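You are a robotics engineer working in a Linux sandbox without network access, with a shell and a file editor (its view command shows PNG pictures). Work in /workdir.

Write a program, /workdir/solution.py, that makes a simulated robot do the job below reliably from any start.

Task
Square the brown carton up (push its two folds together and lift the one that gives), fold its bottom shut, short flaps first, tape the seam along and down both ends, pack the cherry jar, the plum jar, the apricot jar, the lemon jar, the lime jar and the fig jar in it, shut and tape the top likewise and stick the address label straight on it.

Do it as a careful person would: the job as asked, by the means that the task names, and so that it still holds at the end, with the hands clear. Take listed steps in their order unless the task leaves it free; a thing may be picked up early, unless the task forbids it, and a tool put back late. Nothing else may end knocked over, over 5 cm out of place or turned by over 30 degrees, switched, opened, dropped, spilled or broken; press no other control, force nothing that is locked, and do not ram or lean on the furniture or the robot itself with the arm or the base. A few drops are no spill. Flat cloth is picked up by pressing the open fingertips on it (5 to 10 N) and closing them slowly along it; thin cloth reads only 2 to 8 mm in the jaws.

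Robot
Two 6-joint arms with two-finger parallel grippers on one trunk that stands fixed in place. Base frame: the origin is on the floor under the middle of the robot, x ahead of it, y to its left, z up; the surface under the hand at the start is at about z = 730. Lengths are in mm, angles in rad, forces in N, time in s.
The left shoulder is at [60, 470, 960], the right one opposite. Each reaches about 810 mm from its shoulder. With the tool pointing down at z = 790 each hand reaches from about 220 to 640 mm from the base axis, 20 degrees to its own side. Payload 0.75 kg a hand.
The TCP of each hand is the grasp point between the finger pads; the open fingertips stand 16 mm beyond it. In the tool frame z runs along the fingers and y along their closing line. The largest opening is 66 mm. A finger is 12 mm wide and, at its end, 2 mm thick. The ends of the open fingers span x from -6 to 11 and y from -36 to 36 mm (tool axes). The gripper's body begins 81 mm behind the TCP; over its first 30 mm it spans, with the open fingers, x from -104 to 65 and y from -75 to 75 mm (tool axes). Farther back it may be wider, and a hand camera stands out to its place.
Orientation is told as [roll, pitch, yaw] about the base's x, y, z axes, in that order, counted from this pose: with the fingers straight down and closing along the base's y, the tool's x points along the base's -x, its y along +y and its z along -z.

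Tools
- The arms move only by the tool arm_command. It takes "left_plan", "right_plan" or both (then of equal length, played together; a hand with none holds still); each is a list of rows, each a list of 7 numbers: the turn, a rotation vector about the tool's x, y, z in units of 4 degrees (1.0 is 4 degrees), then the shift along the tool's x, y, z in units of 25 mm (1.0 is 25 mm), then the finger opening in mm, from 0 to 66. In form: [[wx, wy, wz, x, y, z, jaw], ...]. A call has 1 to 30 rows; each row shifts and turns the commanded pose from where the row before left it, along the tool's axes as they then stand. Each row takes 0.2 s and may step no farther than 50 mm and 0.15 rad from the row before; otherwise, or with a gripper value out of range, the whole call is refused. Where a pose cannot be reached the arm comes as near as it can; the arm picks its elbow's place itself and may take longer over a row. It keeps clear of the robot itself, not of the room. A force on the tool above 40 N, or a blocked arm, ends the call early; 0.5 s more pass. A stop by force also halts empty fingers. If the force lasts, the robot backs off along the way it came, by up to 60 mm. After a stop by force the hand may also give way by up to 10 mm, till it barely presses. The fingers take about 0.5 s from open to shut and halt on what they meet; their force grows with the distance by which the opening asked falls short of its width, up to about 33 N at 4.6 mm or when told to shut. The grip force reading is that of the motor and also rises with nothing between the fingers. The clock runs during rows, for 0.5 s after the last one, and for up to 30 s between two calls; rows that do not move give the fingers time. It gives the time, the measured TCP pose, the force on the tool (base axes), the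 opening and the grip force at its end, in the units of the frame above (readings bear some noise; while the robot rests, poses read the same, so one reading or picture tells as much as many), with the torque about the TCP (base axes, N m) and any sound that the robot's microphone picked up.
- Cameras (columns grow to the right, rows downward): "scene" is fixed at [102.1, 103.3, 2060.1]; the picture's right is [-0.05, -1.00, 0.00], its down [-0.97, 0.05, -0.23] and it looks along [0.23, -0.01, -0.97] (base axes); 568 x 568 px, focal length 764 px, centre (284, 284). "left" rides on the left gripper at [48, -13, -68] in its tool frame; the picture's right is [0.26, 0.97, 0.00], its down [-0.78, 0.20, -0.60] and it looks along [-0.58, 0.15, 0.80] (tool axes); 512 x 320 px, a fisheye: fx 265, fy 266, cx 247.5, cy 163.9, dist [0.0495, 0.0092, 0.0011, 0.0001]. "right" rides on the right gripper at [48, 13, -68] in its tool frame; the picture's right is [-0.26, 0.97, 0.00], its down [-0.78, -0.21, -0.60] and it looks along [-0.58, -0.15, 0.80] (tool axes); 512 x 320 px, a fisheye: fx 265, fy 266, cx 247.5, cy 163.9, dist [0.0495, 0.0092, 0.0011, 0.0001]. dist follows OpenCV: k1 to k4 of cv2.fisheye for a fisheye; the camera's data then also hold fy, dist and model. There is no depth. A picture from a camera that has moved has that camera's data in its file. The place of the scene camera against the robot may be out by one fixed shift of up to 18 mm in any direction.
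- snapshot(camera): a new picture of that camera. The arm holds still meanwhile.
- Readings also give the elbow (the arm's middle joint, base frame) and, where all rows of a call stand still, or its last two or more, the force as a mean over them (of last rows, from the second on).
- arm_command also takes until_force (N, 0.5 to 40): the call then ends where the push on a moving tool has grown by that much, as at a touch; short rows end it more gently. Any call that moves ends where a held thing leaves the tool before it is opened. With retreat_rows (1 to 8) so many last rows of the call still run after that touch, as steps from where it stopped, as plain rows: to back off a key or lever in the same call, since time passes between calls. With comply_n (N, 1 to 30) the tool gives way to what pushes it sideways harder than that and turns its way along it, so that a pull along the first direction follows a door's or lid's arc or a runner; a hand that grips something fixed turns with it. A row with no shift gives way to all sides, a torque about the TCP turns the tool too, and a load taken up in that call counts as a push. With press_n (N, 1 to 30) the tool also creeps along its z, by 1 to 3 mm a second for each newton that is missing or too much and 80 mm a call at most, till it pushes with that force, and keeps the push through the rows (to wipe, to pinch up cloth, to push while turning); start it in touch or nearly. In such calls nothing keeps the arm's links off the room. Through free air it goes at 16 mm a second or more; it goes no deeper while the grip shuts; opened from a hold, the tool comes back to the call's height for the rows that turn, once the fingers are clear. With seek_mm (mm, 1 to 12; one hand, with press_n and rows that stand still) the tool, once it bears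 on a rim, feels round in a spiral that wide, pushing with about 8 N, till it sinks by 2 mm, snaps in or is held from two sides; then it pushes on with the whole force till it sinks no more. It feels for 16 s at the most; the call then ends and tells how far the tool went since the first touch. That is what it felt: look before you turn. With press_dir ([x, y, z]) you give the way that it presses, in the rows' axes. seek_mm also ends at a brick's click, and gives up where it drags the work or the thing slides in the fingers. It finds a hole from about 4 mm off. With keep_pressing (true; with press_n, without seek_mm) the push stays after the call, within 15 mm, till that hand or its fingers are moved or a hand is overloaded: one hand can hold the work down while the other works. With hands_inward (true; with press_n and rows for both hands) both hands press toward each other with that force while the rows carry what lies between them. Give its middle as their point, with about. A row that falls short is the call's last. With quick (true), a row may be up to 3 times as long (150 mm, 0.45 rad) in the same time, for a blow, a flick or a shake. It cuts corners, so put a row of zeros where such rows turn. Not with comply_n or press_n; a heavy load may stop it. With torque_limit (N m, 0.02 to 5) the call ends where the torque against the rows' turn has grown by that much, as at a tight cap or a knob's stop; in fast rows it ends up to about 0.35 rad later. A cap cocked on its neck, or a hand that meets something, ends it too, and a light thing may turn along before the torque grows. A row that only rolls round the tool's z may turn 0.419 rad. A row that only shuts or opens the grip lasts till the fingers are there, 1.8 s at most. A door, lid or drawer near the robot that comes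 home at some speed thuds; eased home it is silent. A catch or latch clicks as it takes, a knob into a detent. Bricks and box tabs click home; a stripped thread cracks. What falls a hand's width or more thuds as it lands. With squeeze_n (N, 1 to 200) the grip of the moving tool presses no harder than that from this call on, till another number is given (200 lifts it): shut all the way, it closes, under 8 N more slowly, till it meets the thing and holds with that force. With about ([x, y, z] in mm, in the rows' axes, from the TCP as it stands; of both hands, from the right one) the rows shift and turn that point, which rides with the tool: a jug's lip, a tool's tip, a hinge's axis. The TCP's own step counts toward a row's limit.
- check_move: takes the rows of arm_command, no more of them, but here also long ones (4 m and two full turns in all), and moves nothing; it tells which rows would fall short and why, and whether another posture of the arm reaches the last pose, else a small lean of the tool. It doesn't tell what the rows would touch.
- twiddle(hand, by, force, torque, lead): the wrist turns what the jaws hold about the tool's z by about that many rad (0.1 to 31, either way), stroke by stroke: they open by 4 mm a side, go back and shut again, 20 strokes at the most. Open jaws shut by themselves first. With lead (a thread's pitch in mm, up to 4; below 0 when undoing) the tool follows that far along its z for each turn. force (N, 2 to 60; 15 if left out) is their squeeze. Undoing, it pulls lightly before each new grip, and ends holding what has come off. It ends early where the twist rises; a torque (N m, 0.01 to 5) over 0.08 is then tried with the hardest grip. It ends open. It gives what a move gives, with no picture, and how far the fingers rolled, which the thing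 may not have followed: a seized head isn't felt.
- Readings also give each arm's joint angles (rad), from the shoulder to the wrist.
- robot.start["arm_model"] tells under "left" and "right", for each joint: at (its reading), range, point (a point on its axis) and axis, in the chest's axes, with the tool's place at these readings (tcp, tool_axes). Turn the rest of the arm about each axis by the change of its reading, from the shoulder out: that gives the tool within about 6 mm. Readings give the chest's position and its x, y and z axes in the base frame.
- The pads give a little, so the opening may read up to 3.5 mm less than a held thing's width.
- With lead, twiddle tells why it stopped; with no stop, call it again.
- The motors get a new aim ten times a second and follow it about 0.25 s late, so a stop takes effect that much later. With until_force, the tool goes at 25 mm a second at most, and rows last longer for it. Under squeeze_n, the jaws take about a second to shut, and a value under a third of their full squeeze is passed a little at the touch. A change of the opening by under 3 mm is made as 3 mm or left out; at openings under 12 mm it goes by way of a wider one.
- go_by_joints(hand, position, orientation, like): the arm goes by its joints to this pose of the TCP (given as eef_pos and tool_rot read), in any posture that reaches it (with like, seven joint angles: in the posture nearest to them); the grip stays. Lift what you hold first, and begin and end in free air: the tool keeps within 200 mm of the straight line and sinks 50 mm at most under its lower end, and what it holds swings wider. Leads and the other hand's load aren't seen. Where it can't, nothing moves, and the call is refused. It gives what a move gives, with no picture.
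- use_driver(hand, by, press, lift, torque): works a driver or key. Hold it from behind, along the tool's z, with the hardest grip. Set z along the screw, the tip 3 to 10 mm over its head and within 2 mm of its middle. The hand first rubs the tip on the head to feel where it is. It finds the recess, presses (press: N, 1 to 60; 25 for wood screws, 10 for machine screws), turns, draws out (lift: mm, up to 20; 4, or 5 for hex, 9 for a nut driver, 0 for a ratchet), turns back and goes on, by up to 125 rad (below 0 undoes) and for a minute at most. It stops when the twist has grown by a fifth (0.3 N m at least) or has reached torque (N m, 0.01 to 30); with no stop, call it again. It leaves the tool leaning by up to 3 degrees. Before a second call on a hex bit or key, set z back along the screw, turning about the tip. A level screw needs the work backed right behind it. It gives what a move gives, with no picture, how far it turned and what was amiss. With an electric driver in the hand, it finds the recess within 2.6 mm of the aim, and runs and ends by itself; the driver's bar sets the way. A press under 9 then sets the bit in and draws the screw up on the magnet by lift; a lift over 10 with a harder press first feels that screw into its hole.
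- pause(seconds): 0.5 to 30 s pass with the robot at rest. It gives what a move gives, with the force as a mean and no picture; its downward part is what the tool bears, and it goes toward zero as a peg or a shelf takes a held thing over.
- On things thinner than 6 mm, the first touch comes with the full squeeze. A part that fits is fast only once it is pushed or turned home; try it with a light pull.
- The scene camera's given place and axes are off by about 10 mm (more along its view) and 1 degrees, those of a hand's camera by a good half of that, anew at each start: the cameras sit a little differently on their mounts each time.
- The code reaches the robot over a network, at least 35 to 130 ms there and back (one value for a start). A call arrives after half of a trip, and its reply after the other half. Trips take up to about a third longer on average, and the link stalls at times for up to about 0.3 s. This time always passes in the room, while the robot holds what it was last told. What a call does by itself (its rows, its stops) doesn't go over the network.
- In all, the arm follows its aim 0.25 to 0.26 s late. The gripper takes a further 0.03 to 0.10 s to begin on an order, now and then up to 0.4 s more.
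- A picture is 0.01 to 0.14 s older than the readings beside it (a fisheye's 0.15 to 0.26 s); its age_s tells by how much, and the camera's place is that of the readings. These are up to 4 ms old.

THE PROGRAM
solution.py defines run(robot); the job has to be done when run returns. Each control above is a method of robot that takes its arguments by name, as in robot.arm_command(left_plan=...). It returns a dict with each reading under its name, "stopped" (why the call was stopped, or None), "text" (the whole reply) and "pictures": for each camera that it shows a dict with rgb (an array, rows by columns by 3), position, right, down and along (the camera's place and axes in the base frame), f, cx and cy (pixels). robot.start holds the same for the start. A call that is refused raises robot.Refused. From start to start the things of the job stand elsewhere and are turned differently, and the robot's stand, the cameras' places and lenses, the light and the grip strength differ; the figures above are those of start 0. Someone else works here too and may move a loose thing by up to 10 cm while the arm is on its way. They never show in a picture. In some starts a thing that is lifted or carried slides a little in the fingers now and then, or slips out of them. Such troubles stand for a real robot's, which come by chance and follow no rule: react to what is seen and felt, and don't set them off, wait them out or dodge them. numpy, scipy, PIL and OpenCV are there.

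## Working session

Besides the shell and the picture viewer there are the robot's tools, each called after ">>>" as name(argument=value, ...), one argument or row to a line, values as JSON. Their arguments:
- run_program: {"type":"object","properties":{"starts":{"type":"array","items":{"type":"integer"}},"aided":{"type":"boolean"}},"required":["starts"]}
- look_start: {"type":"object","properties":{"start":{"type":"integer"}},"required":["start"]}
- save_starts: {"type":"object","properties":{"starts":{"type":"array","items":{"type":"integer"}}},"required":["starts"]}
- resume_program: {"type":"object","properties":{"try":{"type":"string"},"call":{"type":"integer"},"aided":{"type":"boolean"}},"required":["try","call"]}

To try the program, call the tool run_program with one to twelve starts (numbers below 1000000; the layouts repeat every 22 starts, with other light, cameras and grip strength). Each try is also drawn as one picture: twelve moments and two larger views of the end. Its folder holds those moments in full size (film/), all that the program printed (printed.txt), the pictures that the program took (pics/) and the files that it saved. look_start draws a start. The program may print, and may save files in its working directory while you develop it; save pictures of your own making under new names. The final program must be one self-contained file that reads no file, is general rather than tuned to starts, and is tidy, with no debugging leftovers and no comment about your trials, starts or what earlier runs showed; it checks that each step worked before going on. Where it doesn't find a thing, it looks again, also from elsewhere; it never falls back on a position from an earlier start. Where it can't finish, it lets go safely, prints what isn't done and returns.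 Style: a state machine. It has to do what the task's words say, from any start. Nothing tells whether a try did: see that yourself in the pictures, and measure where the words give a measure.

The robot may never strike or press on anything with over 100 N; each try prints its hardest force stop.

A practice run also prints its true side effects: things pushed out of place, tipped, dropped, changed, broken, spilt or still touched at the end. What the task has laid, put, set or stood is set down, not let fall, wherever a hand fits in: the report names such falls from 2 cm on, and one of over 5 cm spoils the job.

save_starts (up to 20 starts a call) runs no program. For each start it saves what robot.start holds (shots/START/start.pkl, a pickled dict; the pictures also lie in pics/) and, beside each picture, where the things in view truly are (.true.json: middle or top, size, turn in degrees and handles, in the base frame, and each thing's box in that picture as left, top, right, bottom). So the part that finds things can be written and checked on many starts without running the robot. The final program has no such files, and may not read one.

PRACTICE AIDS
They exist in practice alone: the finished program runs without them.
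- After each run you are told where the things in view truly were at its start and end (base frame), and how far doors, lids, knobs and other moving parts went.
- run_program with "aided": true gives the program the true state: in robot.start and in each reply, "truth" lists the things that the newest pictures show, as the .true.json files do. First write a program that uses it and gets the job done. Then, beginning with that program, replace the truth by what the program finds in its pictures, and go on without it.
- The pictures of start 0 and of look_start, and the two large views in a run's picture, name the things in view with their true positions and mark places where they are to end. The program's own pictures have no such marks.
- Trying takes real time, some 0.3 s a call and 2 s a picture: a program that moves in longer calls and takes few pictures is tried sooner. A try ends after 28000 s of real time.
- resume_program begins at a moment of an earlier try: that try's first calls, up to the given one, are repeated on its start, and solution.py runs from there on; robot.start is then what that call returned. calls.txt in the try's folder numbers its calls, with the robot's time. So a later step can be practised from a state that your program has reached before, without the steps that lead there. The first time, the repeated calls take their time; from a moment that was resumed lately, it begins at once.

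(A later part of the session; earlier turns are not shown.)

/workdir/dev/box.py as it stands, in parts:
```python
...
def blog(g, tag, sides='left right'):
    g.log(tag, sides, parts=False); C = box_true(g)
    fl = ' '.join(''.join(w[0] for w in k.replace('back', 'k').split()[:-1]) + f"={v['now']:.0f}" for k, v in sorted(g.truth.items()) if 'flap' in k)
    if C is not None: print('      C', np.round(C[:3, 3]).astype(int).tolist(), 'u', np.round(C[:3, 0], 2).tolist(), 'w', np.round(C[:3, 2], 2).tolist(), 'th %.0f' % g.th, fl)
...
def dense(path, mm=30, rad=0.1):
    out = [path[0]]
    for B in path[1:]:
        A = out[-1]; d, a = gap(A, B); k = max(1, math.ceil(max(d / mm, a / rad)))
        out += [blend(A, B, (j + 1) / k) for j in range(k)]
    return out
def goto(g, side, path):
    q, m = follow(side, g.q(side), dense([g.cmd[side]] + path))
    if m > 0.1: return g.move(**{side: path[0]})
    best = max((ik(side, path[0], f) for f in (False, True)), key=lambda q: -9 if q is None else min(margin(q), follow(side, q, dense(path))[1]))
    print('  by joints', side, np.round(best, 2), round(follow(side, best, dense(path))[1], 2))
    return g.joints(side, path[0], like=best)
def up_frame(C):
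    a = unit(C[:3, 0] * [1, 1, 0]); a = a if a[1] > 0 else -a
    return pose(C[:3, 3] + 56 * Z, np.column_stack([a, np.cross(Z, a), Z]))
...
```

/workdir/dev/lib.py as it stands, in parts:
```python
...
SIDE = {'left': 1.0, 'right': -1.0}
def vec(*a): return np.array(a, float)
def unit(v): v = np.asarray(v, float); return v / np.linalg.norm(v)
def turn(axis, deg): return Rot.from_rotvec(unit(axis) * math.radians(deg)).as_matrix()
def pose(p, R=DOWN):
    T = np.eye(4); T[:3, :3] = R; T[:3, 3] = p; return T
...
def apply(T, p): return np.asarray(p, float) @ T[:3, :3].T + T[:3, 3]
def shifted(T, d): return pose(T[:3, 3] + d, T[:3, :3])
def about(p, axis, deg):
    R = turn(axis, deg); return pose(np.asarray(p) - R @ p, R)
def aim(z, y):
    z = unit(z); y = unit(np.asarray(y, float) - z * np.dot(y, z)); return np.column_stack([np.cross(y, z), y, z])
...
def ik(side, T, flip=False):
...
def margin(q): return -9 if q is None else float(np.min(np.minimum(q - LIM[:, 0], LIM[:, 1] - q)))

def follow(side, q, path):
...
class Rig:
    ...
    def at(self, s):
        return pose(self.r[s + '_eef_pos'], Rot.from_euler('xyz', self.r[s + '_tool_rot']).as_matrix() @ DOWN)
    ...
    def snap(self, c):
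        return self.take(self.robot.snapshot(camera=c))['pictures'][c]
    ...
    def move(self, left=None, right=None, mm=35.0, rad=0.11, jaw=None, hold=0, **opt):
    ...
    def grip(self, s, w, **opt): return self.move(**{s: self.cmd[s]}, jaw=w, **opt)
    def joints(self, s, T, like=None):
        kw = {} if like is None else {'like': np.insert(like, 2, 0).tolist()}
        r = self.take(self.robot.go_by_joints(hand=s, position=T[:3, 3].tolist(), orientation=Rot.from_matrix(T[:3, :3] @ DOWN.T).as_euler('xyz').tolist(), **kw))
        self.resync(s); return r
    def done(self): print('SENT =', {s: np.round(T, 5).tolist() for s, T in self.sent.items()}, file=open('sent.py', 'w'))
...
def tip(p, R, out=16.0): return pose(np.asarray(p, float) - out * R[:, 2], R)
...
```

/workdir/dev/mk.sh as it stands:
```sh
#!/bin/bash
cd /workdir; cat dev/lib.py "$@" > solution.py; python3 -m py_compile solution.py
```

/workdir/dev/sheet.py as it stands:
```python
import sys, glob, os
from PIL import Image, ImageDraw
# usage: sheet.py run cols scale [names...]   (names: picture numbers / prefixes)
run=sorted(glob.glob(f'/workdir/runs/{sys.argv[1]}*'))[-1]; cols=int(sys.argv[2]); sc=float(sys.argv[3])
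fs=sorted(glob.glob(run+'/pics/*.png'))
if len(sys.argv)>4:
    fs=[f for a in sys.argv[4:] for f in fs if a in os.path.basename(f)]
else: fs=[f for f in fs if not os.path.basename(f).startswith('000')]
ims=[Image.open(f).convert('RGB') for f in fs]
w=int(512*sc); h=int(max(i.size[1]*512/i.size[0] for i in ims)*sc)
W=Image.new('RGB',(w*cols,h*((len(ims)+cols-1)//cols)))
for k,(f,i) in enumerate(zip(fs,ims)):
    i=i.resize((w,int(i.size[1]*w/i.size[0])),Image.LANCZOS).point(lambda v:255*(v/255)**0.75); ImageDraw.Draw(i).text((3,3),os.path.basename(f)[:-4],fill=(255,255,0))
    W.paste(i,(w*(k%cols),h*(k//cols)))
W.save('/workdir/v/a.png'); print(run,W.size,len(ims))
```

>>> resume_program(
  try="028_start0",
  call=115,
  aided=true,
)

```text
start 0: the program ran to its end; ended at 224 s after 23 calls; force stops 0; side effects: none; picture: runs/030_start0/film.png
truly, at the start (base frame, mm): cherry jar middle [352.0, -91.0, 753.0], turned 42.0 degrees; brown carton inside top [357.0, 255.0, 808.0], turned -90.0 degrees; plum jar middle [296.0, -181.0, 753.0], turned 144.0 degrees; apricot jar middle [512.0, -121.0, 753.0], turned -179.0 degrees; lemon jar middle [577.0, 97.0, 753.0], turned -28.0 degrees; lime jar middle [504.0, -38.0, 753.0], turned -81.0 degrees; fig jar middle [438.0, -191.0, 753.0], turned 176.0 degrees; address label middle [624.0, -114.0, 805.0], turned -76.0 degrees; brown carton back wall middle [406.0, 105.0, 741.0], turned to 178.0 degrees (shut 90.0, open 0.0); brown carton back bottom flap middle [312.0, 105.0, 741.0], turned to 0.0 degrees (shut 90.0, open 0.0); brown carton right wall middle [406.0, 75.0, 734.0], turned to 2.0 degrees (shut 90.0, open 0.0); brown carton right bottom flap middle [316.0, 75.0, 734.0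], turned to -0.0 degrees (shut 90.0, open 0.0); brown carton back top flap middle [500.0, 105.0, 741.0], turned to 0.0 degrees (shut 90.0, open 0.0); brown carton left wall middle [407.0, 285.0, 738.0], turned to 2.0 degrees (shut 90.0, open 0.0); brown carton front bottom flap middle [313.0, 255.0, 732.0], turned to 0.0 degrees (shut 90.0, open 0.0); brown carton left bottom flap middle [317.0, 285.0, 738.0], turned to 0.0 degrees (shut 90.0, open 0.0)
truly, at the end (base frame, mm): brown carton middle [349.0, 93.0, 861.0], turned -160.0 degrees; cherry jar middle [354.0, -97.0, 753.0], turned 42.0 degrees; brown carton inside top [375.0, 21.0, 911.0], turned -160.0 degrees; plum jar middle [296.0, -181.0, 753.0], turned 144.0 degrees; lemon jar middle [577.0, 97.0, 753.0], turned -28.0 degrees; lime jar middle [504.0, -38.0, 753.0], turned -81.0 degrees; fig jar middle [438.0, -191.0, 753.0], turned 176.0 degrees; address label middle [624.0, -114.0, 805.0], turned -76.0 degrees; brown carton back bottom flap middle [387.0, -31.0, 946.0], turned to 39.5 degrees (shut 90.0, open 0.0); brown carton front bottom flap middle [350.0, 90.0, 955.0], turned to 4.5 degrees (shut 90.0, open 0.0); brown carton left bottom flap middle [436.0, 45.0, 915.0], turned to 87.3 degrees (shut 90.0, open 0.0); brown carton right bottom flap middle [308.0, -5.0, 914.0], turned to 88.5 degrees (shut 90.0, open 0.0); brown carton back wall middle [395.0, -54.0, 861.0], turned to 92.6 degrees (shut 90.0, open 0.0); brown carton right wall middle [271.0, -17.0, 861.0], turned to 87.4 degrees (shut 90.0, open 0.0); brown carton back top flap middle [394.0, -50.0, 768.0], turned to 5.1 degrees (shut 90.0, open 0.0); brown carton left top flap middle [472.0, 56.0, 771.0], turned to -0.0 degrees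 (shut 90.0, open 0.0)
truly, parts that move: brown carton back wall turns from 90 (shut) to 0 (open) degrees: 178 at the start, 90.3 to 178 on the way, 92.6 at the end; brown carton back bottom flap turns from 90 (shut) to 0 (open) degrees: 0 at the start, -4.1 to 89.8 on the way, 39.5 at the end; brown carton right wall turns from 90 (shut) to 0 (open) degrees: 2 at the start, 2 to 89.7 on the way, 87.4 at the end; brown carton right bottom flap turns from 90 (shut) to 0 (open) degrees: -0 at the start, -0 to 89.7 on the way, 88.5 at the end; brown carton back top flap turns from 90 (shut) to 0 (open) degrees: 0 at the start, 0 to 5.1 on the way, 5.1 at the end; brown carton left wall turns from 90 (shut) to 0 (open) degrees: 2 at the start, 2 to 89.7 on the way, 87.4 at the end; brown carton front bottom flap turns from 90 (shut) to 0 (open) degrees: 0 at the start, -1.4 to 17.1 on the way, 4.5 at the end; brown carton left bottom flap turns from 90 (shut) to 0 (open) degrees: 0 at the start, 0 to 89.7 on the way, 87.3 at the end
[190] start | L [285, 216, 1059] e[0, 0, 0] 0.0d F[1, 0, -5] g0 | R [414, 79, 1039] e[0, 0, 0] 0.0d F[-1, 0, -4] g0
      C [401, 119, 861] u [0.59, 0.81, 0.0] w [0.0, -0.0, -1.0] th 89 kb=44 fb=5 lb=85 rb=87
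[200] pinched | L [344, 159, 975] e[0, -2, -4] 0.8d F[0, 0, 6] g2
      C [400, 109, 862] u [0.66, 0.75, 0.0] w [0.01, -0.01, -1.0] th 88 kb=44 fb=2 lb=85 rb=88
[205] moved | L [333, 131, 1048] e[-2, -3, -1] 0.6d F[0, 0, -3] g40
      C [356, 59, 861] u [0.95, 0.32, -0.0] w [0.0, -0.0, -1.0] th 88 kb=44 fb=2 lb=85 rb=88
[213] 15 | L [330, 128, 982] e[-2, -1, -2] 0.4d F[-4, 5, -1] g0 | R [374, 12, 968] e[1, 3, -6] 0.8d F[-4, -7, -1] g0
      C [359, 47, 861] u [0.93, 0.35, 0.0] w [0.0, -0.0, -1.0] th 88 kb=44 fb=5 lb=85 rb=88
[215] 40 | L [338, 109, 970] e[-1, 0, -3] 0.6d F[-5, 8, 0] g0 | R [375, 17, 962] e[4, 2, -5] 0.6d F[-4, -8, 0] g0
      C [367, 30, 862] u [0.92, 0.38, -0.0] w [-0.0, 0.0, -1.0] th 88 kb=61 fb=8 lb=86 rb=89
[216] 65 | L [343, 94, 952] e[-1, -2, -2] 0.5d F[-4, 4, 0] g0 | R [370, 28, 952] e[2, 5, -2] 0.5d F[2, 1, 3] g0
      C [373, 16, 867] u [0.93, 0.37, 0.0] w [-0.03, 0.08, -1.0] th 88 kb=45 fb=5 lb=86 rb=88
[217] 85 | L [344, 89, 934] e[-1, -1, -3] 0.6d F[0, 0, 3] g0 | R [367, 30, 932] e[0, 3, -4] 0.9d F[0, 0, 4] g0
      C [377, 7, 870] u [0.93, 0.37, 0.0] w [-0.05, 0.14, -0.99] th 88 kb=66 fb=5 lb=87 rb=89
[219] 105 | L [343, 90, 914] e[-1, -2, -3] 0.7d F[1, 0, 2] g0 | R [367, 30, 916] e[0, 4, -1] 0.7d F[2, 2, 6] g0
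      C [379, 1, 871] u [0.93, 0.37, 0.0] w [-0.07, 0.18, -0.98] th 87 kb=81 fb=5 ft=0 lb=89 rb=90
[221] 70 | L [344, 92, 948] e[-1, -2, -2] 0.5d F[-1, -1, -4] g0 | R [368, 28, 945] e[0, 4, -5] 0.9d F[-1, 0, -2] g0
      C [375, 11, 868] u [0.93, 0.37, 0.0] w [-0.04, 0.1, -0.99] th 87 kb=53 fb=5 lb=87 rb=89
[222] 25 | L [335, 121, 980] e[0, 1, -2] 0.4d F[4, -6, -1] g0 | R [379, -1, 973] e[2, 2, -8] 1.2d F[6, 7, 0] g0
      C [372, 18, 865] u [0.93, 0.37, -0.0] w [-0.02, 0.06, -1.0] th 87 kb=41 fb=4 lb=87 rb=88
[224] up | L [324, 153, 1055] e[0, 2, 0] 0.1d F[2, -1, -3] g0 | R [391, -31, 1030] e[4, 3, -6] 0.8d F[-1, 0, -3] g0
      C [372, 20, 861] u [0.94, 0.34, -0.0] w [0.0, -0.0, -1.0] th 87 kb=40 fb=4 lb=87 rb=88
```

```bash
cd /workdir; cat >> dev/box.py <<'EOF'
def edge_tip(F, n, half, dz, ang, r, z, side=0, roll=0):
    t = math.radians(ang)
    p = F[:3, 3] + n * (half - r * math.sin(t)) + Z * (dz + r * math.cos(t)) + side * np.cross(Z, n)
    return tip(p, aim(z, -np.cross(Z, n)) @ turn(Z, roll))
def leaning(d, deg): return unit(d) * math.sin(math.radians(deg)) - Z * math.cos(math.radians(deg))
EOF
cat > /tmp/r.py <<'EOF'
exec(open('dev/lib.py').read()); exec(open('dev/box.py').read())
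def m(s, P):
    best = (-9, 0)
    for f in (False, True):
        q = ik(s, P[0], f)
        if q is not None and margin(q) > 0: best = max(best, (round(follow(s, q, dense(P))[1], 2), int(f)))
    d = max(np.linalg.norm(T[:3, 3] - 200 * T[:3, 2] - vec(60, 470 * SIDE[s], 960)) for T in P)
    return best, int(d)
for rim in (917, 845):
  for c, yaw in (((365, 70), 35), ((350, 50), 35), ((345, 40), 45), ((360, 60), 25), ((350, 60), 50)):
    F = pose([*c, rim], turn(Z, yaw)); a, b = F[:3, 0], F[:3, 1]
    o = []
    for s in SIDE:
        n = SIDE[s] * a
        o.append(m(s, [edge_tip(F, n, 106, -4, x, 55, leaning(-n, l)) for x, l in ((-10, 40), (45, 42), (90, 42), (135, 35))]))
    for s in SIDE:
        n = SIDE[s] * b
        o.append(m(s, [edge_tip(F, n, 78, 2, x, 55, leaning(-n, l)) for x, l in ((-20, 45), (45, 45), (100, 45))]))
    print(rim, c, yaw, o)
EOF
python3 /tmp/r.py
```

```text
917 (365, 70) 35 [((0.21, 0), 598), ((0.74, 0), 465), ((np.float64(0.52), 0), 345), ((0.34, 0), 584)]
917 (350, 50) 35 [((0.26, 0), 594), ((0.8, 0), 442), ((np.float64(0.57), 0), 352), ((0.46, 0), 560)]
917 (345, 40) 45 [((0.52, 0), 555), ((0.88, 0), 415), ((np.float64(0.71), 0), 362), ((0.34, 0), 592)]
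917 (360, 60) 25 [((-9, 0), 634), ((0.7, 0), 478), ((np.float64(0.63), 0), 355), ((0.52, 1), 542)]
917 (350, 60) 50 [((0.6, 0), 530), ((0.84, 0), 429), ((np.float64(0.64), 1), 354), ((-9, 0), 628)]
845 (365, 70) 35 [((0.3, 0), 581), ((0.6, 1), 455), ((0.69, 1), 328), ((0.26, 1), 570)]
845 (350, 50) 35 [((0.33, 0), 577), ((0.66, 1), 432), ((0.71, 0), 335), ((0.36, 1), 545)]
845 (345, 40) 45 [((0.44, 0), 537), ((0.72, 1), 404), ((0.77, 1), 345), ((0.28, 0), 576)]
845 (360, 60) 25 [((-9, 0), 618), ((0.57, 1), 467), ((0.74, 1), 337), ((0.41, 1), 527)]
845 (350, 60) 50 [((0.51, 0), 511), ((0.69, 0), 418), ((0.74, 1), 335), ((-9, 0), 613)]
```

```bash
cd /workdir; cat > dev/e20.py <<'EOF'
def run(robot):
    g = Rig(robot); g.snap('scene'); blog(g, 'start')
    F = up_frame(g.C); a = F[:3, 0]; b = F[:3, 1]
    g.jaw = {'left': 40, 'right': 0}
    g.move(right=shifted(g.cmd['right'], vec(30, -200, 0)))
    def hold(F): return pose(apply(F, vec(0, 76, 62)), aim(-Z, F[:3, 1]))
    F1 = pose([352, 78, 917], turn(Z, 40))
    goto(g, 'left', [shifted(hold(F), 70 * Z), hold(F), hold(F1)])
    g.move(left=hold(F), mm=20, hold=1); g.grip('left', 0, hold=3); blog(g, 'pinched', 'left')
    g.move(left=shifted(hold(F1), 3 * Z), mm=15, rad=0.06, hold=1); g.grip('left', 40, hold=2)
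    g.move(left=shifted(hold(F1), 70 * Z)); g.snap('scene'); blog(g, 'moved', 'left')
    F = up_frame(g.C); g.jaw['left'] = 0; a = F[:3, 0]; b = F[:3, 1]
    def S(ang, l=35): return edge_tip(F, a, 106, -4, ang, 55, leaning(-a, l))
    def A(ang): return edge_tip(F, -b, 78, 2, ang, 55, leaning(b + 0.25 * a, 48), side=20)
    def B(ang): return edge_tip(F, b, 78, 2, ang, 55, leaning(-b, 45))
    goto(g, 'left', [shifted(S(50), 60 * Z), S(50), S(135)])
    goto(g, 'right', [shifted(A(-22), 40 * Z), A(-22), A(100)])
    g.move(left=[S(50, 42), S(90, 42), S(125), shifted(S(130), -12 * Z)], right=A(-22), mm=15, hold=1); blog(g, 'pin')
    for ang in (5, 20, 35, 55):
        g.move(right=A(ang), mm=8, hold=1); blog(g, f'A{ang}')
    g.snap('scene')
    g.move(left=[S(120), shifted(S(100), 10 * a), shifted(S(85, 45), 50 * a + 30 * Z), shifted(S(85, 45), 70 * a + 100 * Z)], mm=15); blog(g, 'out')
    g.move(right=[A(75), A(90), shifted(A(90), -20 * Z)], mm=8, hold=1); blog(g, 'A down')
    goto(g, 'left', [shifted(B(-22), 60 * Z), B(-22), B(100)])
    g.move(left=B(-22), mm=20); blog(g, 'B')
    for ang in (20, 55, 90):
        g.move(left=[B(ang - 18), B(ang)], mm=10, hold=1); blog(g, f'B{ang}')
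    g.move(left=shifted(B(90), -15 * Z), mm=10, hold=2); blog(g, 'B down'); g.snap('scene')
    g.move(left=[B(70), B(30), shifted(B(0), 60 * Z)], right=[A(70), A(30), shifted(A(0), 40 * Z)], mm=15); g.snap('scene'); blog(g, 'up')
    g.done()
EOF
sh dev/mk.sh dev/box.py runs/027_start0/sent.py dev/e20.py
```

```text
(no output)
```

>>> resume_program(
  try="027_start0",
  call=99,
  aided=true,
)

```text
start 0: the program ran to its end; ended at 215 s after 28 calls; force stops 0; side effects: none; picture: runs/031_start0/film.png
truly, at the start (base frame, mm): cherry jar middle [352.0, -91.0, 753.0], turned 42.0 degrees; brown carton inside top [357.0, 255.0, 808.0], turned -90.0 degrees; plum jar middle [296.0, -181.0, 753.0], turned 144.0 degrees; apricot jar middle [512.0, -121.0, 753.0], turned -179.0 degrees; lemon jar middle [577.0, 97.0, 753.0], turned -28.0 degrees; lime jar middle [504.0, -38.0, 753.0], turned -81.0 degrees; fig jar middle [438.0, -191.0, 753.0], turned 176.0 degrees; address label middle [624.0, -114.0, 805.0], turned -76.0 degrees; brown carton back wall middle [406.0, 105.0, 741.0], turned to 178.0 degrees (shut 90.0, open 0.0); brown carton back bottom flap middle [312.0, 105.0, 741.0], turned to 0.0 degrees (shut 90.0, open 0.0); brown carton right wall middle [406.0, 75.0, 734.0], turned to 2.0 degrees (shut 90.0, open 0.0); brown carton right bottom flap middle [316.0, 75.0, 734.0], turned to -0.0 degrees (shut 90.0, open 0.0); brown carton back top flap middle [500.0, 105.0, 741.0], turned to 0.0 degrees (shut 90.0, open 0.0); brown carton left wall middle [407.0, 285.0, 738.0], turned to 2.0 degrees (shut 90.0, open 0.0); brown carton front bottom flap middle [313.0, 255.0, 732.0], turned to 0.0 degrees (shut 90.0,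 open 0.0); brown carton left bottom flap middle [317.0, 285.0, 738.0], turned to 0.0 degrees (shut 90.0, open 0.0)
truly, at the end (base frame, mm): brown carton middle [395.0, 228.0, 861.0], turned -172.0 degrees; cherry jar middle [352.0, -91.0, 753.0], turned 42.0 degrees; brown carton inside top [406.0, 152.0, 911.0], turned -172.0 degrees; plum jar middle [296.0, -181.0, 753.0], turned 144.0 degrees; apricot jar middle [512.0, -121.0, 753.0], turned -179.0 degrees; lemon jar middle [577.0, 97.0, 753.0], turned -28.0 degrees; lime jar middle [504.0, -38.0, 753.0], turned -81.0 degrees; fig jar middle [438.0, -191.0, 753.0], turned 176.0 degrees; address label middle [624.0, -114.0, 805.0], turned -76.0 degrees; brown carton back bottom flap middle [410.0, 72.0, 955.0], turned to -3.8 degrees (shut 90.0, open 0.0); brown carton right bottom flap middle [334.0, 141.0, 919.0], turned to 81.7 degrees (shut 90.0, open 0.0); brown carton front bottom flap middle [395.0, 229.0, 955.0], turned to -1.4 degrees (shut 90.0, open 0.0); brown carton back wall middle [409.0, 75.0, 861.0], turned to 92.6 degrees (shut 90.0, open 0.0); brown carton right wall middle [296.0, 137.0, 861.0], turned to 87.4 degrees (shut 90.0, open 0.0); brown carton left bottom flap middle [471.0, 162.0, 920.0], turned to 79.3 degrees (shut 90.0, open 0.0); brown carton left wall middle [508.0, 166.0, 861.0], turned to 87.4 degrees (shut 90.0, open 0.0)
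truly, parts that move: brown carton back wall turns from 90 (shut) to 0 (open) degrees: 178 at the start, 87.2 to 178 on the way, 92.6 at the end; brown carton back bottom flap turns from 90 (shut) to 0 (open) degrees: 0 at the start, -4.6 to 0.4 on the way, -3.8 at the end; brown carton right wall turns from 90 (shut) to 0 (open) degrees: 2 at the start, 2 to 88.3 on the way, 87.4 at the end; brown carton right bottom flap turns from 90 (shut) to 0 (open) degrees: -0 at the start, -0 to 110.7 on the way, 81.7 at the end; brown carton back top flap turns from 90 (shut) to 0 (open) degrees: 0 at the start, 0 to 1.5 on the way, 1.2 at the end; brown carton left wall turns from 90 (shut) to 0 (open) degrees: 2 at the start, 2 to 92.8 on the way, 87.4 at the end; brown carton front bottom flap turns from 90 (shut) to 0 (open) degrees: 0 at the start, -3.5 to 0 on the way, -1.4 at the end; brown carton left bottom flap turns from 90 (shut) to 0 (open) degrees: 0 at the start, 0 to 125.1 on the way, 79.3 at the end
 th 91 kb=-4 fb=-2 lb=125 lt=-0 rb=81
[192] A20 | L [405, 114, 879] e[-1, -1, 0] 0.9d F[-1, 2, 8] g0 | R [404, 24, 975] e[6, -1, -7] 0.6d F[-5, -9, -1] g0
      C [371, 107, 861] u [0.91, 0.42, 0.01] w [0.01, 0.0, -1.0] th 93 kb=-1 fb=-2 lb=125 lt=-0 rb=81
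[194] A35 | L [406, 116, 878] e[0, 1, 0] 1.5d F[-4, 5, 8] g0 | R [404, 29, 968] e[13, -6, -7] 1.2d F[-3, -13, -1] g0
      C [372, 111, 861] u [0.92, 0.39, 0.0] w [0.0, 0.0, -1.0] th 93 kb=0 fb=-3 lb=124 lt=-0 rb=81
[195] A55 | L [408, 119, 878] e[2, 4, -1] 2.2d F[-2, 9, 9] g0 | R [402, 36, 952] e[18, -11, -9] 1.7d F[5, -10, 2] g0
      C [376, 121, 862] u [0.95, 0.31, -0.01] w [-0.01, -0.01, -1.0] th 93 kb=-2 kt=2 fb=-4 lb=123 rb=81
  !! path fails left -9 None
[198] out | L [454, 147, 1029] e[-2, 0, 0] 0.4d F[-6, 2, 0] g0 | R [383, 49, 952] e[0, 2, -9] 1.1d F[0, -2, 1] g0
      C [405, 148, 861] u [0.99, 0.16, 0.0] w [0.0, -0.0, -1.0] th 88 kb=-4 fb=-2 lb=79 rb=81
[201] A down | L [454, 147, 1030] e[-2, 0, 0] 0.4d F[-4, 1, 1] g0 | R [376, 58, 903] e[-2, 3, -7] 1.0d F[2, 0, 2] g0
      C [401, 152, 861] u [0.99, 0.13, -0.0] w [0.0, -0.01, -1.0] th 88 kb=-4 kt=0 fb=-2 lb=79 rb=81
  by joints left [ 0.9  -0.37  2.21  0.13  0.53 -0.18] 0.18
[205] B | L [283, 168, 985] e[-2, 1, 4] 0.7d F[1, 0, 3] g0 | R [376, 58, 902] e[-2, 3, -8] 1.0d F[-1, -2, 2] g0
      C [401, 152, 861] u [0.99, 0.13, -0.0] w [0.0, -0.01, -1.0] th 88 kb=-4 kt=0 fb=-2 lb=79 rb=81
[207] B20 | L [304, 134, 987] e[-2, 0, 5] 1.1d F[-4, 5, 0] g0 | R [375, 58, 901] e[-3, 3, -9] 1.0d F[-2, -2, 1] g0
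      C [401, 152, 861] u [0.99, 0.13, -0.0] w [0.0, -0.01, -1.0] th 88 kb=-4 kt=0 fb=-2 lb=79 rb=81
[208] B55 | L [319, 112, 968] e[-2, 0, 6] 1.1d F[-3, 4, 1] g0 | R [375, 58, 901] e[-3, 3, -9] 1.1d F[-1, -2, 1] g0
      C [401, 152, 861] u [0.99, 0.13, -0.0] w [0.0, -0.01, -1.0] th 88 kb=-4 kt=0 fb=-2 lb=79 rb=81
[210] B90 | L [326, 102, 937] e[0, -2, 7] 1.1d F[0, 2, 5] g0 | R [375, 58, 900] e[-3, 3, -9] 1.1d F[-1, -1, 1] g0
      C [402, 151, 861] u [0.99, 0.13, -0.0] w [0.0, -0.01, -1.0] th 87 kb=-4 kt=1 fb=-2 lb=79 rb=84
[212] B down | L [326, 101, 922] e[0, -3, 7] 1.3d F[2, 0, 4] g0 | R [376, 58, 900] e[-2, 2, -10] 1.1d F[-1, -1, 1] g0
      C [402, 151, 861] u [0.99, 0.13, 0.0] w [0.0, -0.01, -1.0] th 87 kb=-4 kt=1 fb=-2 lb=79 rb=111
[214] up | L [295, 152, 1052] e[-1, 3, 7] 1.4d F[0, -1, -4] g0 | R [411, 11, 1018] e[3, 2, -7] 0.9d F[0, 0, -3] g0
      C [402, 152, 861] u [0.99, 0.14, -0.0] w [-0.0, -0.0, -1.0] th 87 kb=-4 fb=-1 lb=79 rb=82
```

```bash
cd /workdir; head -12 runs/031_start0/printed.txt; python3 dev/sheet.py 031 3 0.9
```

```text
[166] start | L [440, 235, 1047] e[0, 0, 0] 0.0d F[-8, 3, -4] g0 | R [253, 64, 1048] e[0, 0, 0] 0.0d F[2, 6, 0] g0
      C [350, 151, 861] u [0.71, 0.7, 0.0] w [0.0, -0.0, -1.0] th 88 kb=-4 fb=-1 lb=79 rb=82
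  by joints left [ 0.84 -0.02  1.63 -0.    1.53  1.62] 0.67
[175] pinched | L [294, 206, 986] e[-2, 0, 7] 1.2d F[2, -2, 4] g2
      C [343, 145, 861] u [0.78, 0.63, 0.0] w [0.0, -0.0, -1.0] th 87 kb=-4 fb=-1 lb=79 rb=82
[179] moved | L [300, 138, 1057] e[-3, 2, 8] 1.0d F[0, 1, -3] g40
      C [345, 75, 861] u [0.84, 0.55, -0.0] w [0.0, -0.0, -1.0] th 87 kb=-4 fb=-1 lb=79 rb=82
  by joints left [ 0.58  0.66  0.83  0.58  1.87 -1.86] 0.33
[189] pin | L [404, 112, 882] e[-2, -3, 4] 0.6d F[-1, 0, 10] g0 | R [421, -7, 972] e[2, 1, -9] 0.8d F[0, 0, 1] g0
      C [373, 90, 861] u [0.82, 0.57, 0.0] w [0.0, 0.0, -1.0] th 87 kb=-5 fb=-2 lb=125 lt=-0 rb=81
[191] A5 | L [405, 113, 881] e[-1, -2, 2] 1.0d F[-1, 2, 8] g0 | R [408, 15, 978] e[3, 1, -6] 0.6d F[-6, -7, -1] g0
      C [371, 100, 861] u [0.87, 0.49, 0.01] w [0.01, 0.0, -1.0] th 91 kb=-4 fb=-2 lb=125 lt=-0 rb=81
/workdir/runs/031_start0 (1380, 920) 6
```

View /workdir/v/a.png

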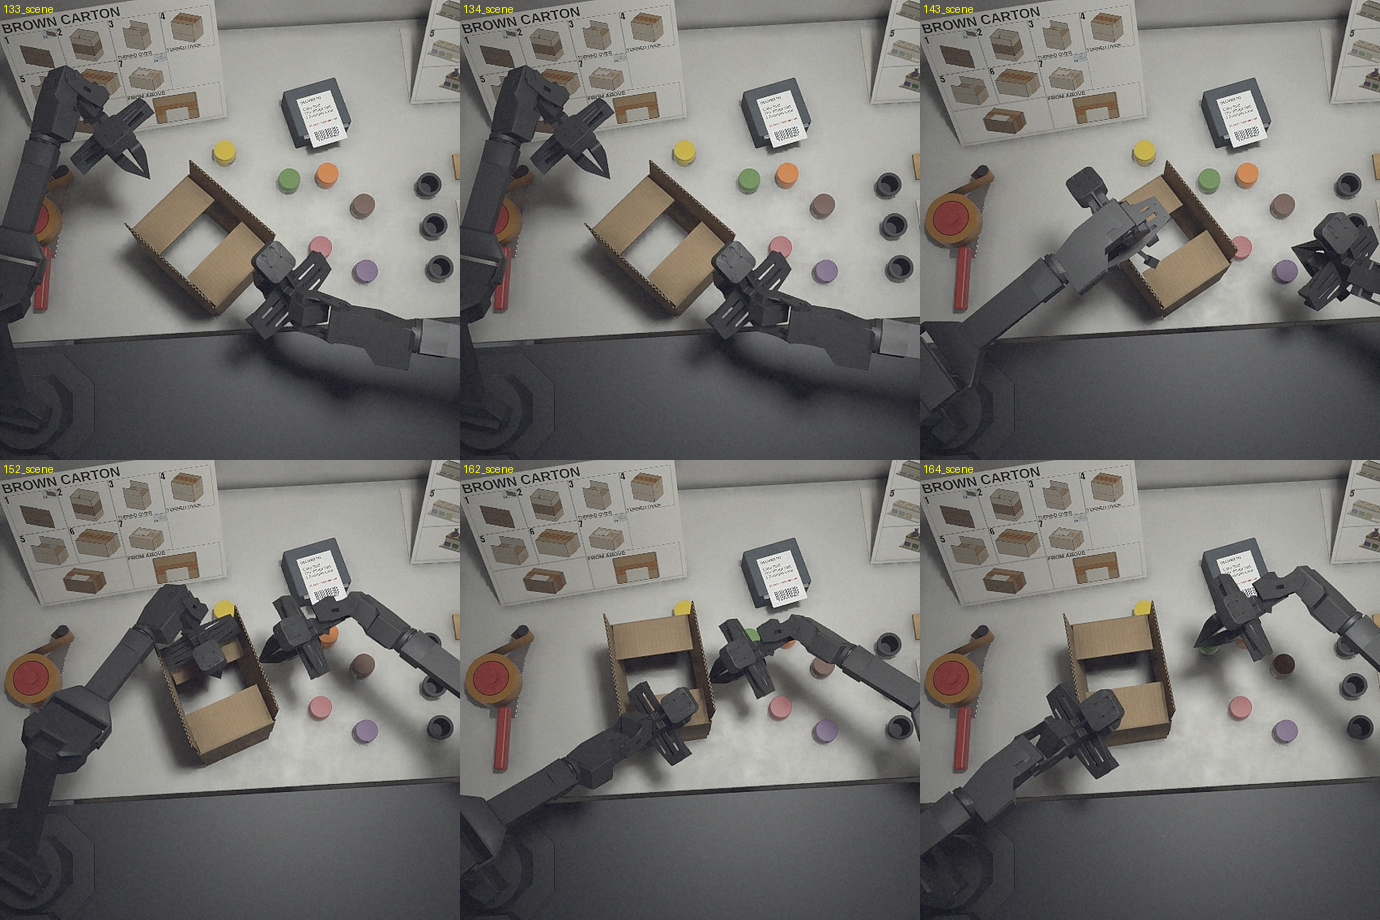

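```bash
cd /workdir
cat > dev/e21.py <<'EOF'
def run(robot):
    g = Rig(robot); g.snap('scene'); blog(g, 'start')
    F = up_frame(g.C); a = F[:3, 0]; b = F[:3, 1]
    g.jaw = {'left': 40, 'right': 40}
    g.move(right=shifted(g.cmd['right'], vec(0, -200, 0)))
    def hold(F): return pose(apply(F, vec(0, 76, 62)), turn(Z, 6) @ aim(-Z, F[:3, 1]))
    F1 = pose([360, 78, 917], turn(Z, 40))
    goto(g, 'left', [shifted(hold(F), 70 * Z), hold(F), hold(F1)])
    g.move(left=hold(F), mm=20, hold=1); g.grip('left', 0, hold=3); blog(g, 'pinched', 'left')
    g.move(left=shifted(hold(F1), 3 * Z), mm=15, rad=0.06, hold=1); g.grip('left', 40, hold=2)
    g.move(left=shifted(hold(F1), 70 * Z)); g.snap('scene'); blog(g, 'moved', 'left')
    F = up_frame(g.C); g.jaw['left'] = 0; a = F[:3, 0]; b = F[:3, 1]
    def S(ang, l=35): return edge_tip(F, a, 106, -4, ang, 55, leaning(-a, l), side=10)
    T = pose(apply(F, vec(-88, -77, 55)), aim(leaning(a, 65), -b))
    def A(ang): return about(apply(F, vec(0, -76, 0)), -a, ang) @ T
    def B(ang): return edge_tip(F, b, 78, 2, ang, 55, leaning(-b, 45), side=-20)
    back = lambda T, d: shifted(T, -d * T[:3, 2])
    goto(g, 'right', [back(T, 60), T, A(35), A(70)])
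    g.move(right=T, mm=15, hold=1); g.grip('right', 0, hold=3); blog(g, 'A pinched'); g.snap('right')
    goto(g, 'left', [shifted(S(60), 60 * Z), S(60), S(100)])
    g.move(left=[S(60, 40), S(100)], mm=15, hold=1); blog(g, 'short held')
    for ang in (15, 30, 45, 55):
        g.move(right=A(ang), mm=8, rad=0.06, hold=1); blog(g, f'A{ang}'); print(g.r['right_moment'])
    g.snap('scene')
    g.move(left=[shifted(S(85, 45), 25 * a + 20 * Z), shifted(S(85, 45), 30 * a + 30 * b + 110 * Z)], mm=15); blog(g, 'out')
    g.move(right=A(72), mm=8, rad=0.06, hold=1); blog(g, 'A72')
    goto(g, 'left', [shifted(B(-22), 60 * Z), B(-22), B(100)])
    g.move(left=B(-22), mm=20); blog(g, 'B')
    for ang in (20, 55, 90):
        g.move(left=[B(ang - 18), B(ang)], mm=10, hold=1); blog(g, f'B{ang}')
    g.move(left=shifted(B(90), -15 * Z), mm=10, hold=2); blog(g, 'B down'); g.snap('scene')
    g.move(right=A(55), mm=10, rad=0.08); g.grip('right', 25, hold=2); g.move(right=back(A(55), 60), mm=15); blog(g, 'A free'); g.snap('scene')
    g.done()
EOF
sh dev/mk.sh dev/box.py runs/027_start0/sent.py dev/e21.py
```

```text
(no output)
```

>>> resume_program(
  try="027_start0",
  call=99,
  aided=true,
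)

```text
start 0: the program ran to its end; ended at 223 s after 33 calls; force stops 0; side effects: none; picture: runs/032_start0/film.png
truly, at the start (base frame, mm): cherry jar middle [352.0, -91.0, 753.0], turned 42.0 degrees; brown carton inside top [357.0, 255.0, 808.0], turned -90.0 degrees; plum jar middle [296.0, -181.0, 753.0], turned 144.0 degrees; apricot jar middle [512.0, -121.0, 753.0], turned -179.0 degrees; lemon jar middle [577.0, 97.0, 753.0], turned -28.0 degrees; lime jar middle [504.0, -38.0, 753.0], turned -81.0 degrees; fig jar middle [438.0, -191.0, 753.0], turned 176.0 degrees; address label middle [624.0, -114.0, 805.0], turned -76.0 degrees; brown carton back wall middle [406.0, 105.0, 741.0], turned to 178.0 degrees (shut 90.0, open 0.0); brown carton back bottom flap middle [312.0, 105.0, 741.0], turned to 0.0 degrees (shut 90.0, open 0.0); brown carton right wall middle [406.0, 75.0, 734.0], turned to 2.0 degrees (shut 90.0, open 0.0); brown carton right bottom flap middle [316.0, 75.0, 734.0], turned to -0.0 degrees (shut 90.0, open 0.0); brown carton back top flap middle [500.0, 105.0, 741.0], turned to 0.0 degrees (shut 90.0, open 0.0); brown carton left wall middle [407.0, 285.0, 738.0], turned to 2.0 degrees (shut 90.0, open 0.0); brown carton front bottom flap middle [313.0, 255.0, 732.0], turned to 0.0 degrees (shut 90.0, open 0.0); brown carton left bottom flap middle [317.0, 285.0, 738.0], turned to 0.0 degrees (shut 90.0, open 0.0)
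truly, at the end (base frame, mm): brown carton middle [355.0, 104.0, 861.0], turned -168.0 degrees; cherry jar middle [352.0, -91.0, 753.0], turned 42.0 degrees; brown carton inside top [371.0, 29.0, 911.0], turned -168.0 degrees; plum jar middle [296.0, -181.0, 753.0], turned 144.0 degrees; apricot jar middle [512.0, -121.0, 753.0], turned -179.0 degrees; lemon jar middle [577.0, 97.0, 753.0], turned -28.0 degrees; lime jar middle [505.0, -40.0, 753.0], turned -83.0 degrees; fig jar middle [438.0, -191.0, 753.0], turned 176.0 degrees; address label middle [624.0, -114.0, 805.0], turned -76.0 degrees; brown carton front bottom flap middle [355.0, 104.0, 955.0], turned to 1.4 degrees (shut 90.0, open 0.0); brown carton right bottom flap middle [303.0, 14.0, 915.0], turned to 87.5 degrees (shut 90.0, open 0.0); brown carton right wall middle [265.0, 6.0, 861.0], turned to 88.6 degrees (shut 90.0, open 0.0); brown carton left bottom flap middle [437.0, 44.0, 917.0], turned to 84.5 degrees (shut 90.0, open 0.0); brown carton back bottom flap middle [379.0, -22.0, 946.0], turned to 40.9 degrees (shut 90.0, open 0.0); brown carton front top flap middle [355.0, 104.0, 768.0], turned to 0.5 degrees (shut 90.0, open 0.0); brown carton left wall middle [474.0, 51.0, 861.0], turned to 88.6 degrees (shut 90.0, open 0.0)
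truly, parts that move: brown carton back wall turns from 90 (shut) to 0 (open) degrees: 178 at the start, 90.1 to 178 on the way, 90.9 at the end; brown carton back bottom flap turns from 90 (shut) to 0 (open) degrees: 0 at the start, -4.1 to 72.4 on the way, 40.9 at the end; brown carton right wall turns from 90 (shut) to 0 (open) degrees: 2 at the start, 2 to 89.9 on the way, 88.6 at the end; brown carton right bottom flap turns from 90 (shut) to 0 (open) degrees: -0 at the start, -0 to 89.1 on the way, 87.5 at the end; brown carton back top flap turns from 90 (shut) to 0 (open) degrees: 0 at the start, 0 to 1.5 on the way, 1.5 at the end; brown carton left wall turns from 90 (shut) to 0 (open) degrees: 2 at the start, 2 to 89.9 on the way, 88.6 at the end; brown carton front bottom flap turns from 90 (shut) to 0 (open) degrees: 0 at the start, -4.1 to 10.1 on the way, 1.4 at the end; brown carton left bottom flap turns from 90 (shut) to 0 (open) degrees: 0 at the start, 0 to 91.9 on the way, 84.5 at the end

      C [375, 66, 862] u [0.81, 0.58, 0.0] w [0.01, -0.01, -1.0] th 88 kb=9 fb=-2 lb=92 rb=82
[0.46, -0.08, 0.16]
[199] A30 | L [405, 126, 931] e[5, 0, 15] 1.7d F[8, 0, 25] g0 | R [329, -14, 969] e[5, 2, 4] 2.2d F[4, 1, 4] g3
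      C [374, 65, 861] u [0.82, 0.57, 0.0] w [0.0, -0.0, -1.0] th 90 kb=23 fb=-3 lb=92 rb=83
[0.2, 0.61, -0.06]
[201] A45 | L [404, 125, 931] e[4, -1, 14] 1.7d F[7, 0, 23] g0 | R [319, -3, 962] e[3, 3, 5] 1.8d F[1, -4, 5] g2
      C [373, 64, 861] u [0.82, 0.57, 0.0] w [0.0, -0.0, -1.0] th 90 kb=40 fb=-4 lb=92 rb=86
[0.27, -0.01, 0.07]
[202] A55 | L [404, 125, 931] e[4, -1, 14] 1.7d F[7, 1, 25] g0 | R [314, 2, 955] e[2, 4, 5] 1.5d F[2, -4, 5] g2
      C [373, 63, 861] u [0.82, 0.57, -0.0] w [0.0, -0.0, -1.0] th 89 kb=51 fb=-4 lb=92 rb=88
[0.26, 0.01, 0.05]
[205] out | L [409, 167, 1035] e[3, -1, -4] 0.6d F[0, -1, -3] g0 | R [314, 3, 955] e[1, 5, 5] 1.5d F[0, -5, 5] g2
      C [372, 64, 861] u [0.82, 0.57, -0.0] w [-0.0, -0.0, -1.0] th 89 kb=52 fb=-1 lb=86 rb=88 rt=-0
[207] A72 | L [409, 168, 1036] e[3, -1, -4] 0.6d F[1, 0, -3] g0 | R [308, 10, 941] e[0, 6, 6] 1.5d F[1, -3, 7] g2
      C [371, 65, 861] u [0.82, 0.58, -0.01] w [-0.0, -0.0, -1.0] th 88 kb=69 fb=-1 lb=88 rb=89 rt=-0
[212] B | L [305, 176, 980] e[0, 0, -1] 0.3d F[1, -1, 5] g0 | R [308, 10, 941] e[0, 6, 6] 1.5d F[0, -3, 6] g2
      C [371, 65, 861] u [0.82, 0.58, -0.01] w [-0.0, -0.0, -1.0] th 88 kb=70 fb=-1 lb=88 rb=89 rt=-0
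[214] B20 | L [331, 146, 980] e[0, 0, -2] 0.4d F[-5, 6, 0] g0 | R [308, 10, 941] e[0, 6, 6] 1.4d F[0, -3, 6] g2
      C [371, 65, 861] u [0.82, 0.58, -0.01] w [-0.0, -0.0, -1.0] th 88 kb=70 fb=2 lb=88 rb=89 rt=-0
[215] B55 | L [347, 127, 957] e[0, 1, -4] 0.6d F[-7, 11, 2] g0 | R [316, 4, 940] e[8, 0, 5] 1.5d F[3, -6, 6] g2
      C [387, 52, 861] u [0.88, 0.48, 0.0] w [0.0, 0.0, -1.0] th 88 kb=71 fb=10 lb=88 rb=89
[217] B90 | L [353, 121, 928] e[0, 3, -2] 0.6d F[-4, 9, 8] g0 | R [319, 1, 939] e[12, -3, 4] 2.1d F[4, -9, 6] g3
      C [396, 44, 861] u [0.93, 0.38, -0.0] w [-0.0, 0.01, -1.0] th 88 kb=72 fb=2 ft=-0 lb=88 rb=89
[218] B down | L [356, 118, 927] e[2, 0, 12] 1.6d F[-8, 13, 18] g0 | R [321, -2, 938] e[14, -6, 3] 2.6d F[3, -13, 6] g3
      C [399, 40, 861] u [0.93, 0.37, -0.0] w [-0.0, 0.01, -1.0] th 88 kb=72 fb=2 ft=-3 lb=88 rb=89
[223] A free | L [353, 118, 912] e[0, 0, -3] 0.6d F[-1, 0, 3] g0 | R [258, -20, 960] e[0, 0, -4] 0.4d F[2, 6, -2] g25
      C [369, 30, 861] u [0.98, 0.21, -0.0] w [-0.0, 0.01, -1.0] th 89 kb=41 fb=1 ft=0 lb=84 rb=88
```

```bash
cd /workdir
tail -22 runs/032_start0/calls.txt | head -14; head -12 runs/032_start0/printed.txt
```

```text
111 189.3 s arm_command
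112 189.4 s snapshot
113 192.9 s go_by_joints
114 195.2 s arm_command
115 197.0 s arm_command
116 198.8 s arm_command
117 200.7 s arm_command
118 202.1 s arm_command
119 202.2 s snapshot
120 204.9 s arm_command
121 206.7 s arm_command
122 210.6 s arm_command
123 211.8 s arm_command
124 213.6 s arm_command
[166] start | L [440, 235, 1047] e[0, 0, 0] 0.0d F[-8, 3, -4] g0 | R [253, 64, 1048] e[0, 0, 0] 0.0d F[2, 6, 0] g0
      C [350, 151, 861] u [0.71, 0.7, 0.0] w [0.0, -0.0, -1.0] th 88 kb=-4 fb=-1 lb=79 rb=82
  by joints left [ 0.84 -0.02  1.63 -0.    1.53  1.72] 0.67
[175] pinched | L [295, 206, 987] e[-2, 1, 8] 1.5d F[2, -2, 4] g2
      C [350, 151, 861] u [0.71, 0.7, 0.0] w [0.0, -0.0, -1.0] th 88 kb=-4 fb=-1 lb=79 rb=82
[179] moved | L [308, 138, 1057] e[-3, 2, 8] 1.3d F[0, 0, -3] g40
      C [360, 79, 861] u [0.77, 0.64, -0.0] w [0.0, -0.0, -1.0] th 88 kb=-4 fb=-1 lb=79 rb=82
[189] A pinched | L [308, 138, 1062] e[-3, 2, 13] 1.7d F[1, -1, -1] g40 | R [343, -34, 969] e[1, 3, -3] 0.6d F[-2, -4, 1] g2
      C [375, 67, 861] u [0.8, 0.6, -0.01] w [-0.0, -0.01, -1.0] th 87 kb=-3 fb=-1 lb=79 rb=82 rt=-0
  by joints left [ 0.55  0.56  1.03  0.58  1.74 -1.85] 0.46
[195] short held | L [409, 128, 932] e[9, 3, 15] 2.1d F[11, 1, 25] g0 | R [343, -34, 969] e[2, 3, -3] 0.6d F[-1, -3, 0] g2
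      C [377, 68, 861] u [0.8, 0.59, -0.0] w [0.0, -0.01, -1.0] th 88 kb=-3 fb=-1 lb=91 rb=82
```

```bash
cd /workdir; cat > dev/e22.py <<'EOF'
def run(robot):
    g = Rig(robot); g.snap('scene'); blog(g, 'start')
    g.jaw = {'left': 0, 'right': 0}
    F0 = pose([360, 79, 917], turn(Z, 40))
    F = up_frame(g.C); a = F[:3, 0]; b = F[:3, 1]
    back = lambda T, d: shifted(T, -d * T[:3, 2])
    def side(F, s, ang): return about(apply(F, vec(0, s * 76, 0)), s * F[:3, 0], ang) @ pose(apply(F, vec(-92, s * 77, 58)), aim(leaning(F[:3, 0], 65), -F[:3, 1]))
    for s in SIDE: g.sent[s] = g.at(s)
    g.sent['right'] = about(apply(F0, vec(0, -76, 0)), -F0[:3, 0], 73) @ pose(apply(F0, vec(-88, -77, 55)), aim(leaning(F0[:3, 0], 65), -F0[:3, 1]))
    g.joints('left', shifted(g.at('left'), 10 * Z), g.q('left'))
    P = lambda h: tip(apply(F, vec(60, -28, h)), aim(leaning(-a - 0.3 * b, 15), a))
    goto(g, 'left', [P(100), P(0)])
    g.move(left=P(16), mm=15, hold=1); blog(g, 'on A')
    g.grip('right', 14, hold=2); g.move(right=back(g.cmd['right'], 60), mm=12); blog(g, 'A free')
    g.move(left=P(-22), mm=10, hold=1); blog(g, 'pinned'); g.snap('scene')
    F = up_frame(g.C); F = shifted(F, 15 * F[:3, 1])
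    g.jaw['right'] = 45
    T = side(F, 1, 0)
    g.move(right=back(side(F, -1, 0), 70))
    goto(g, 'right', [back(T, 60), T, side(F, 1, 40), side(F, 1, 80)])
    g.move(right=T, mm=15, hold=1); g.snap('right'); g.grip('right', 0, hold=3); blog(g, 'B pinched')
    for ang in (25, 50, 70, 80, 60):
        g.move(right=side(F, 1, ang), mm=8, rad=0.06, hold=1); blog(g, f'B{ang}'); print(g.r['right_moment'])
    g.grip('right', 25, hold=2); g.move(right=back(g.cmd['right'], 60), mm=12); blog(g, 'B free'); g.snap('scene')
    g.done()
EOF
sh dev/mk.sh dev/box.py dev/e22.py
```

```text
(no output)
```

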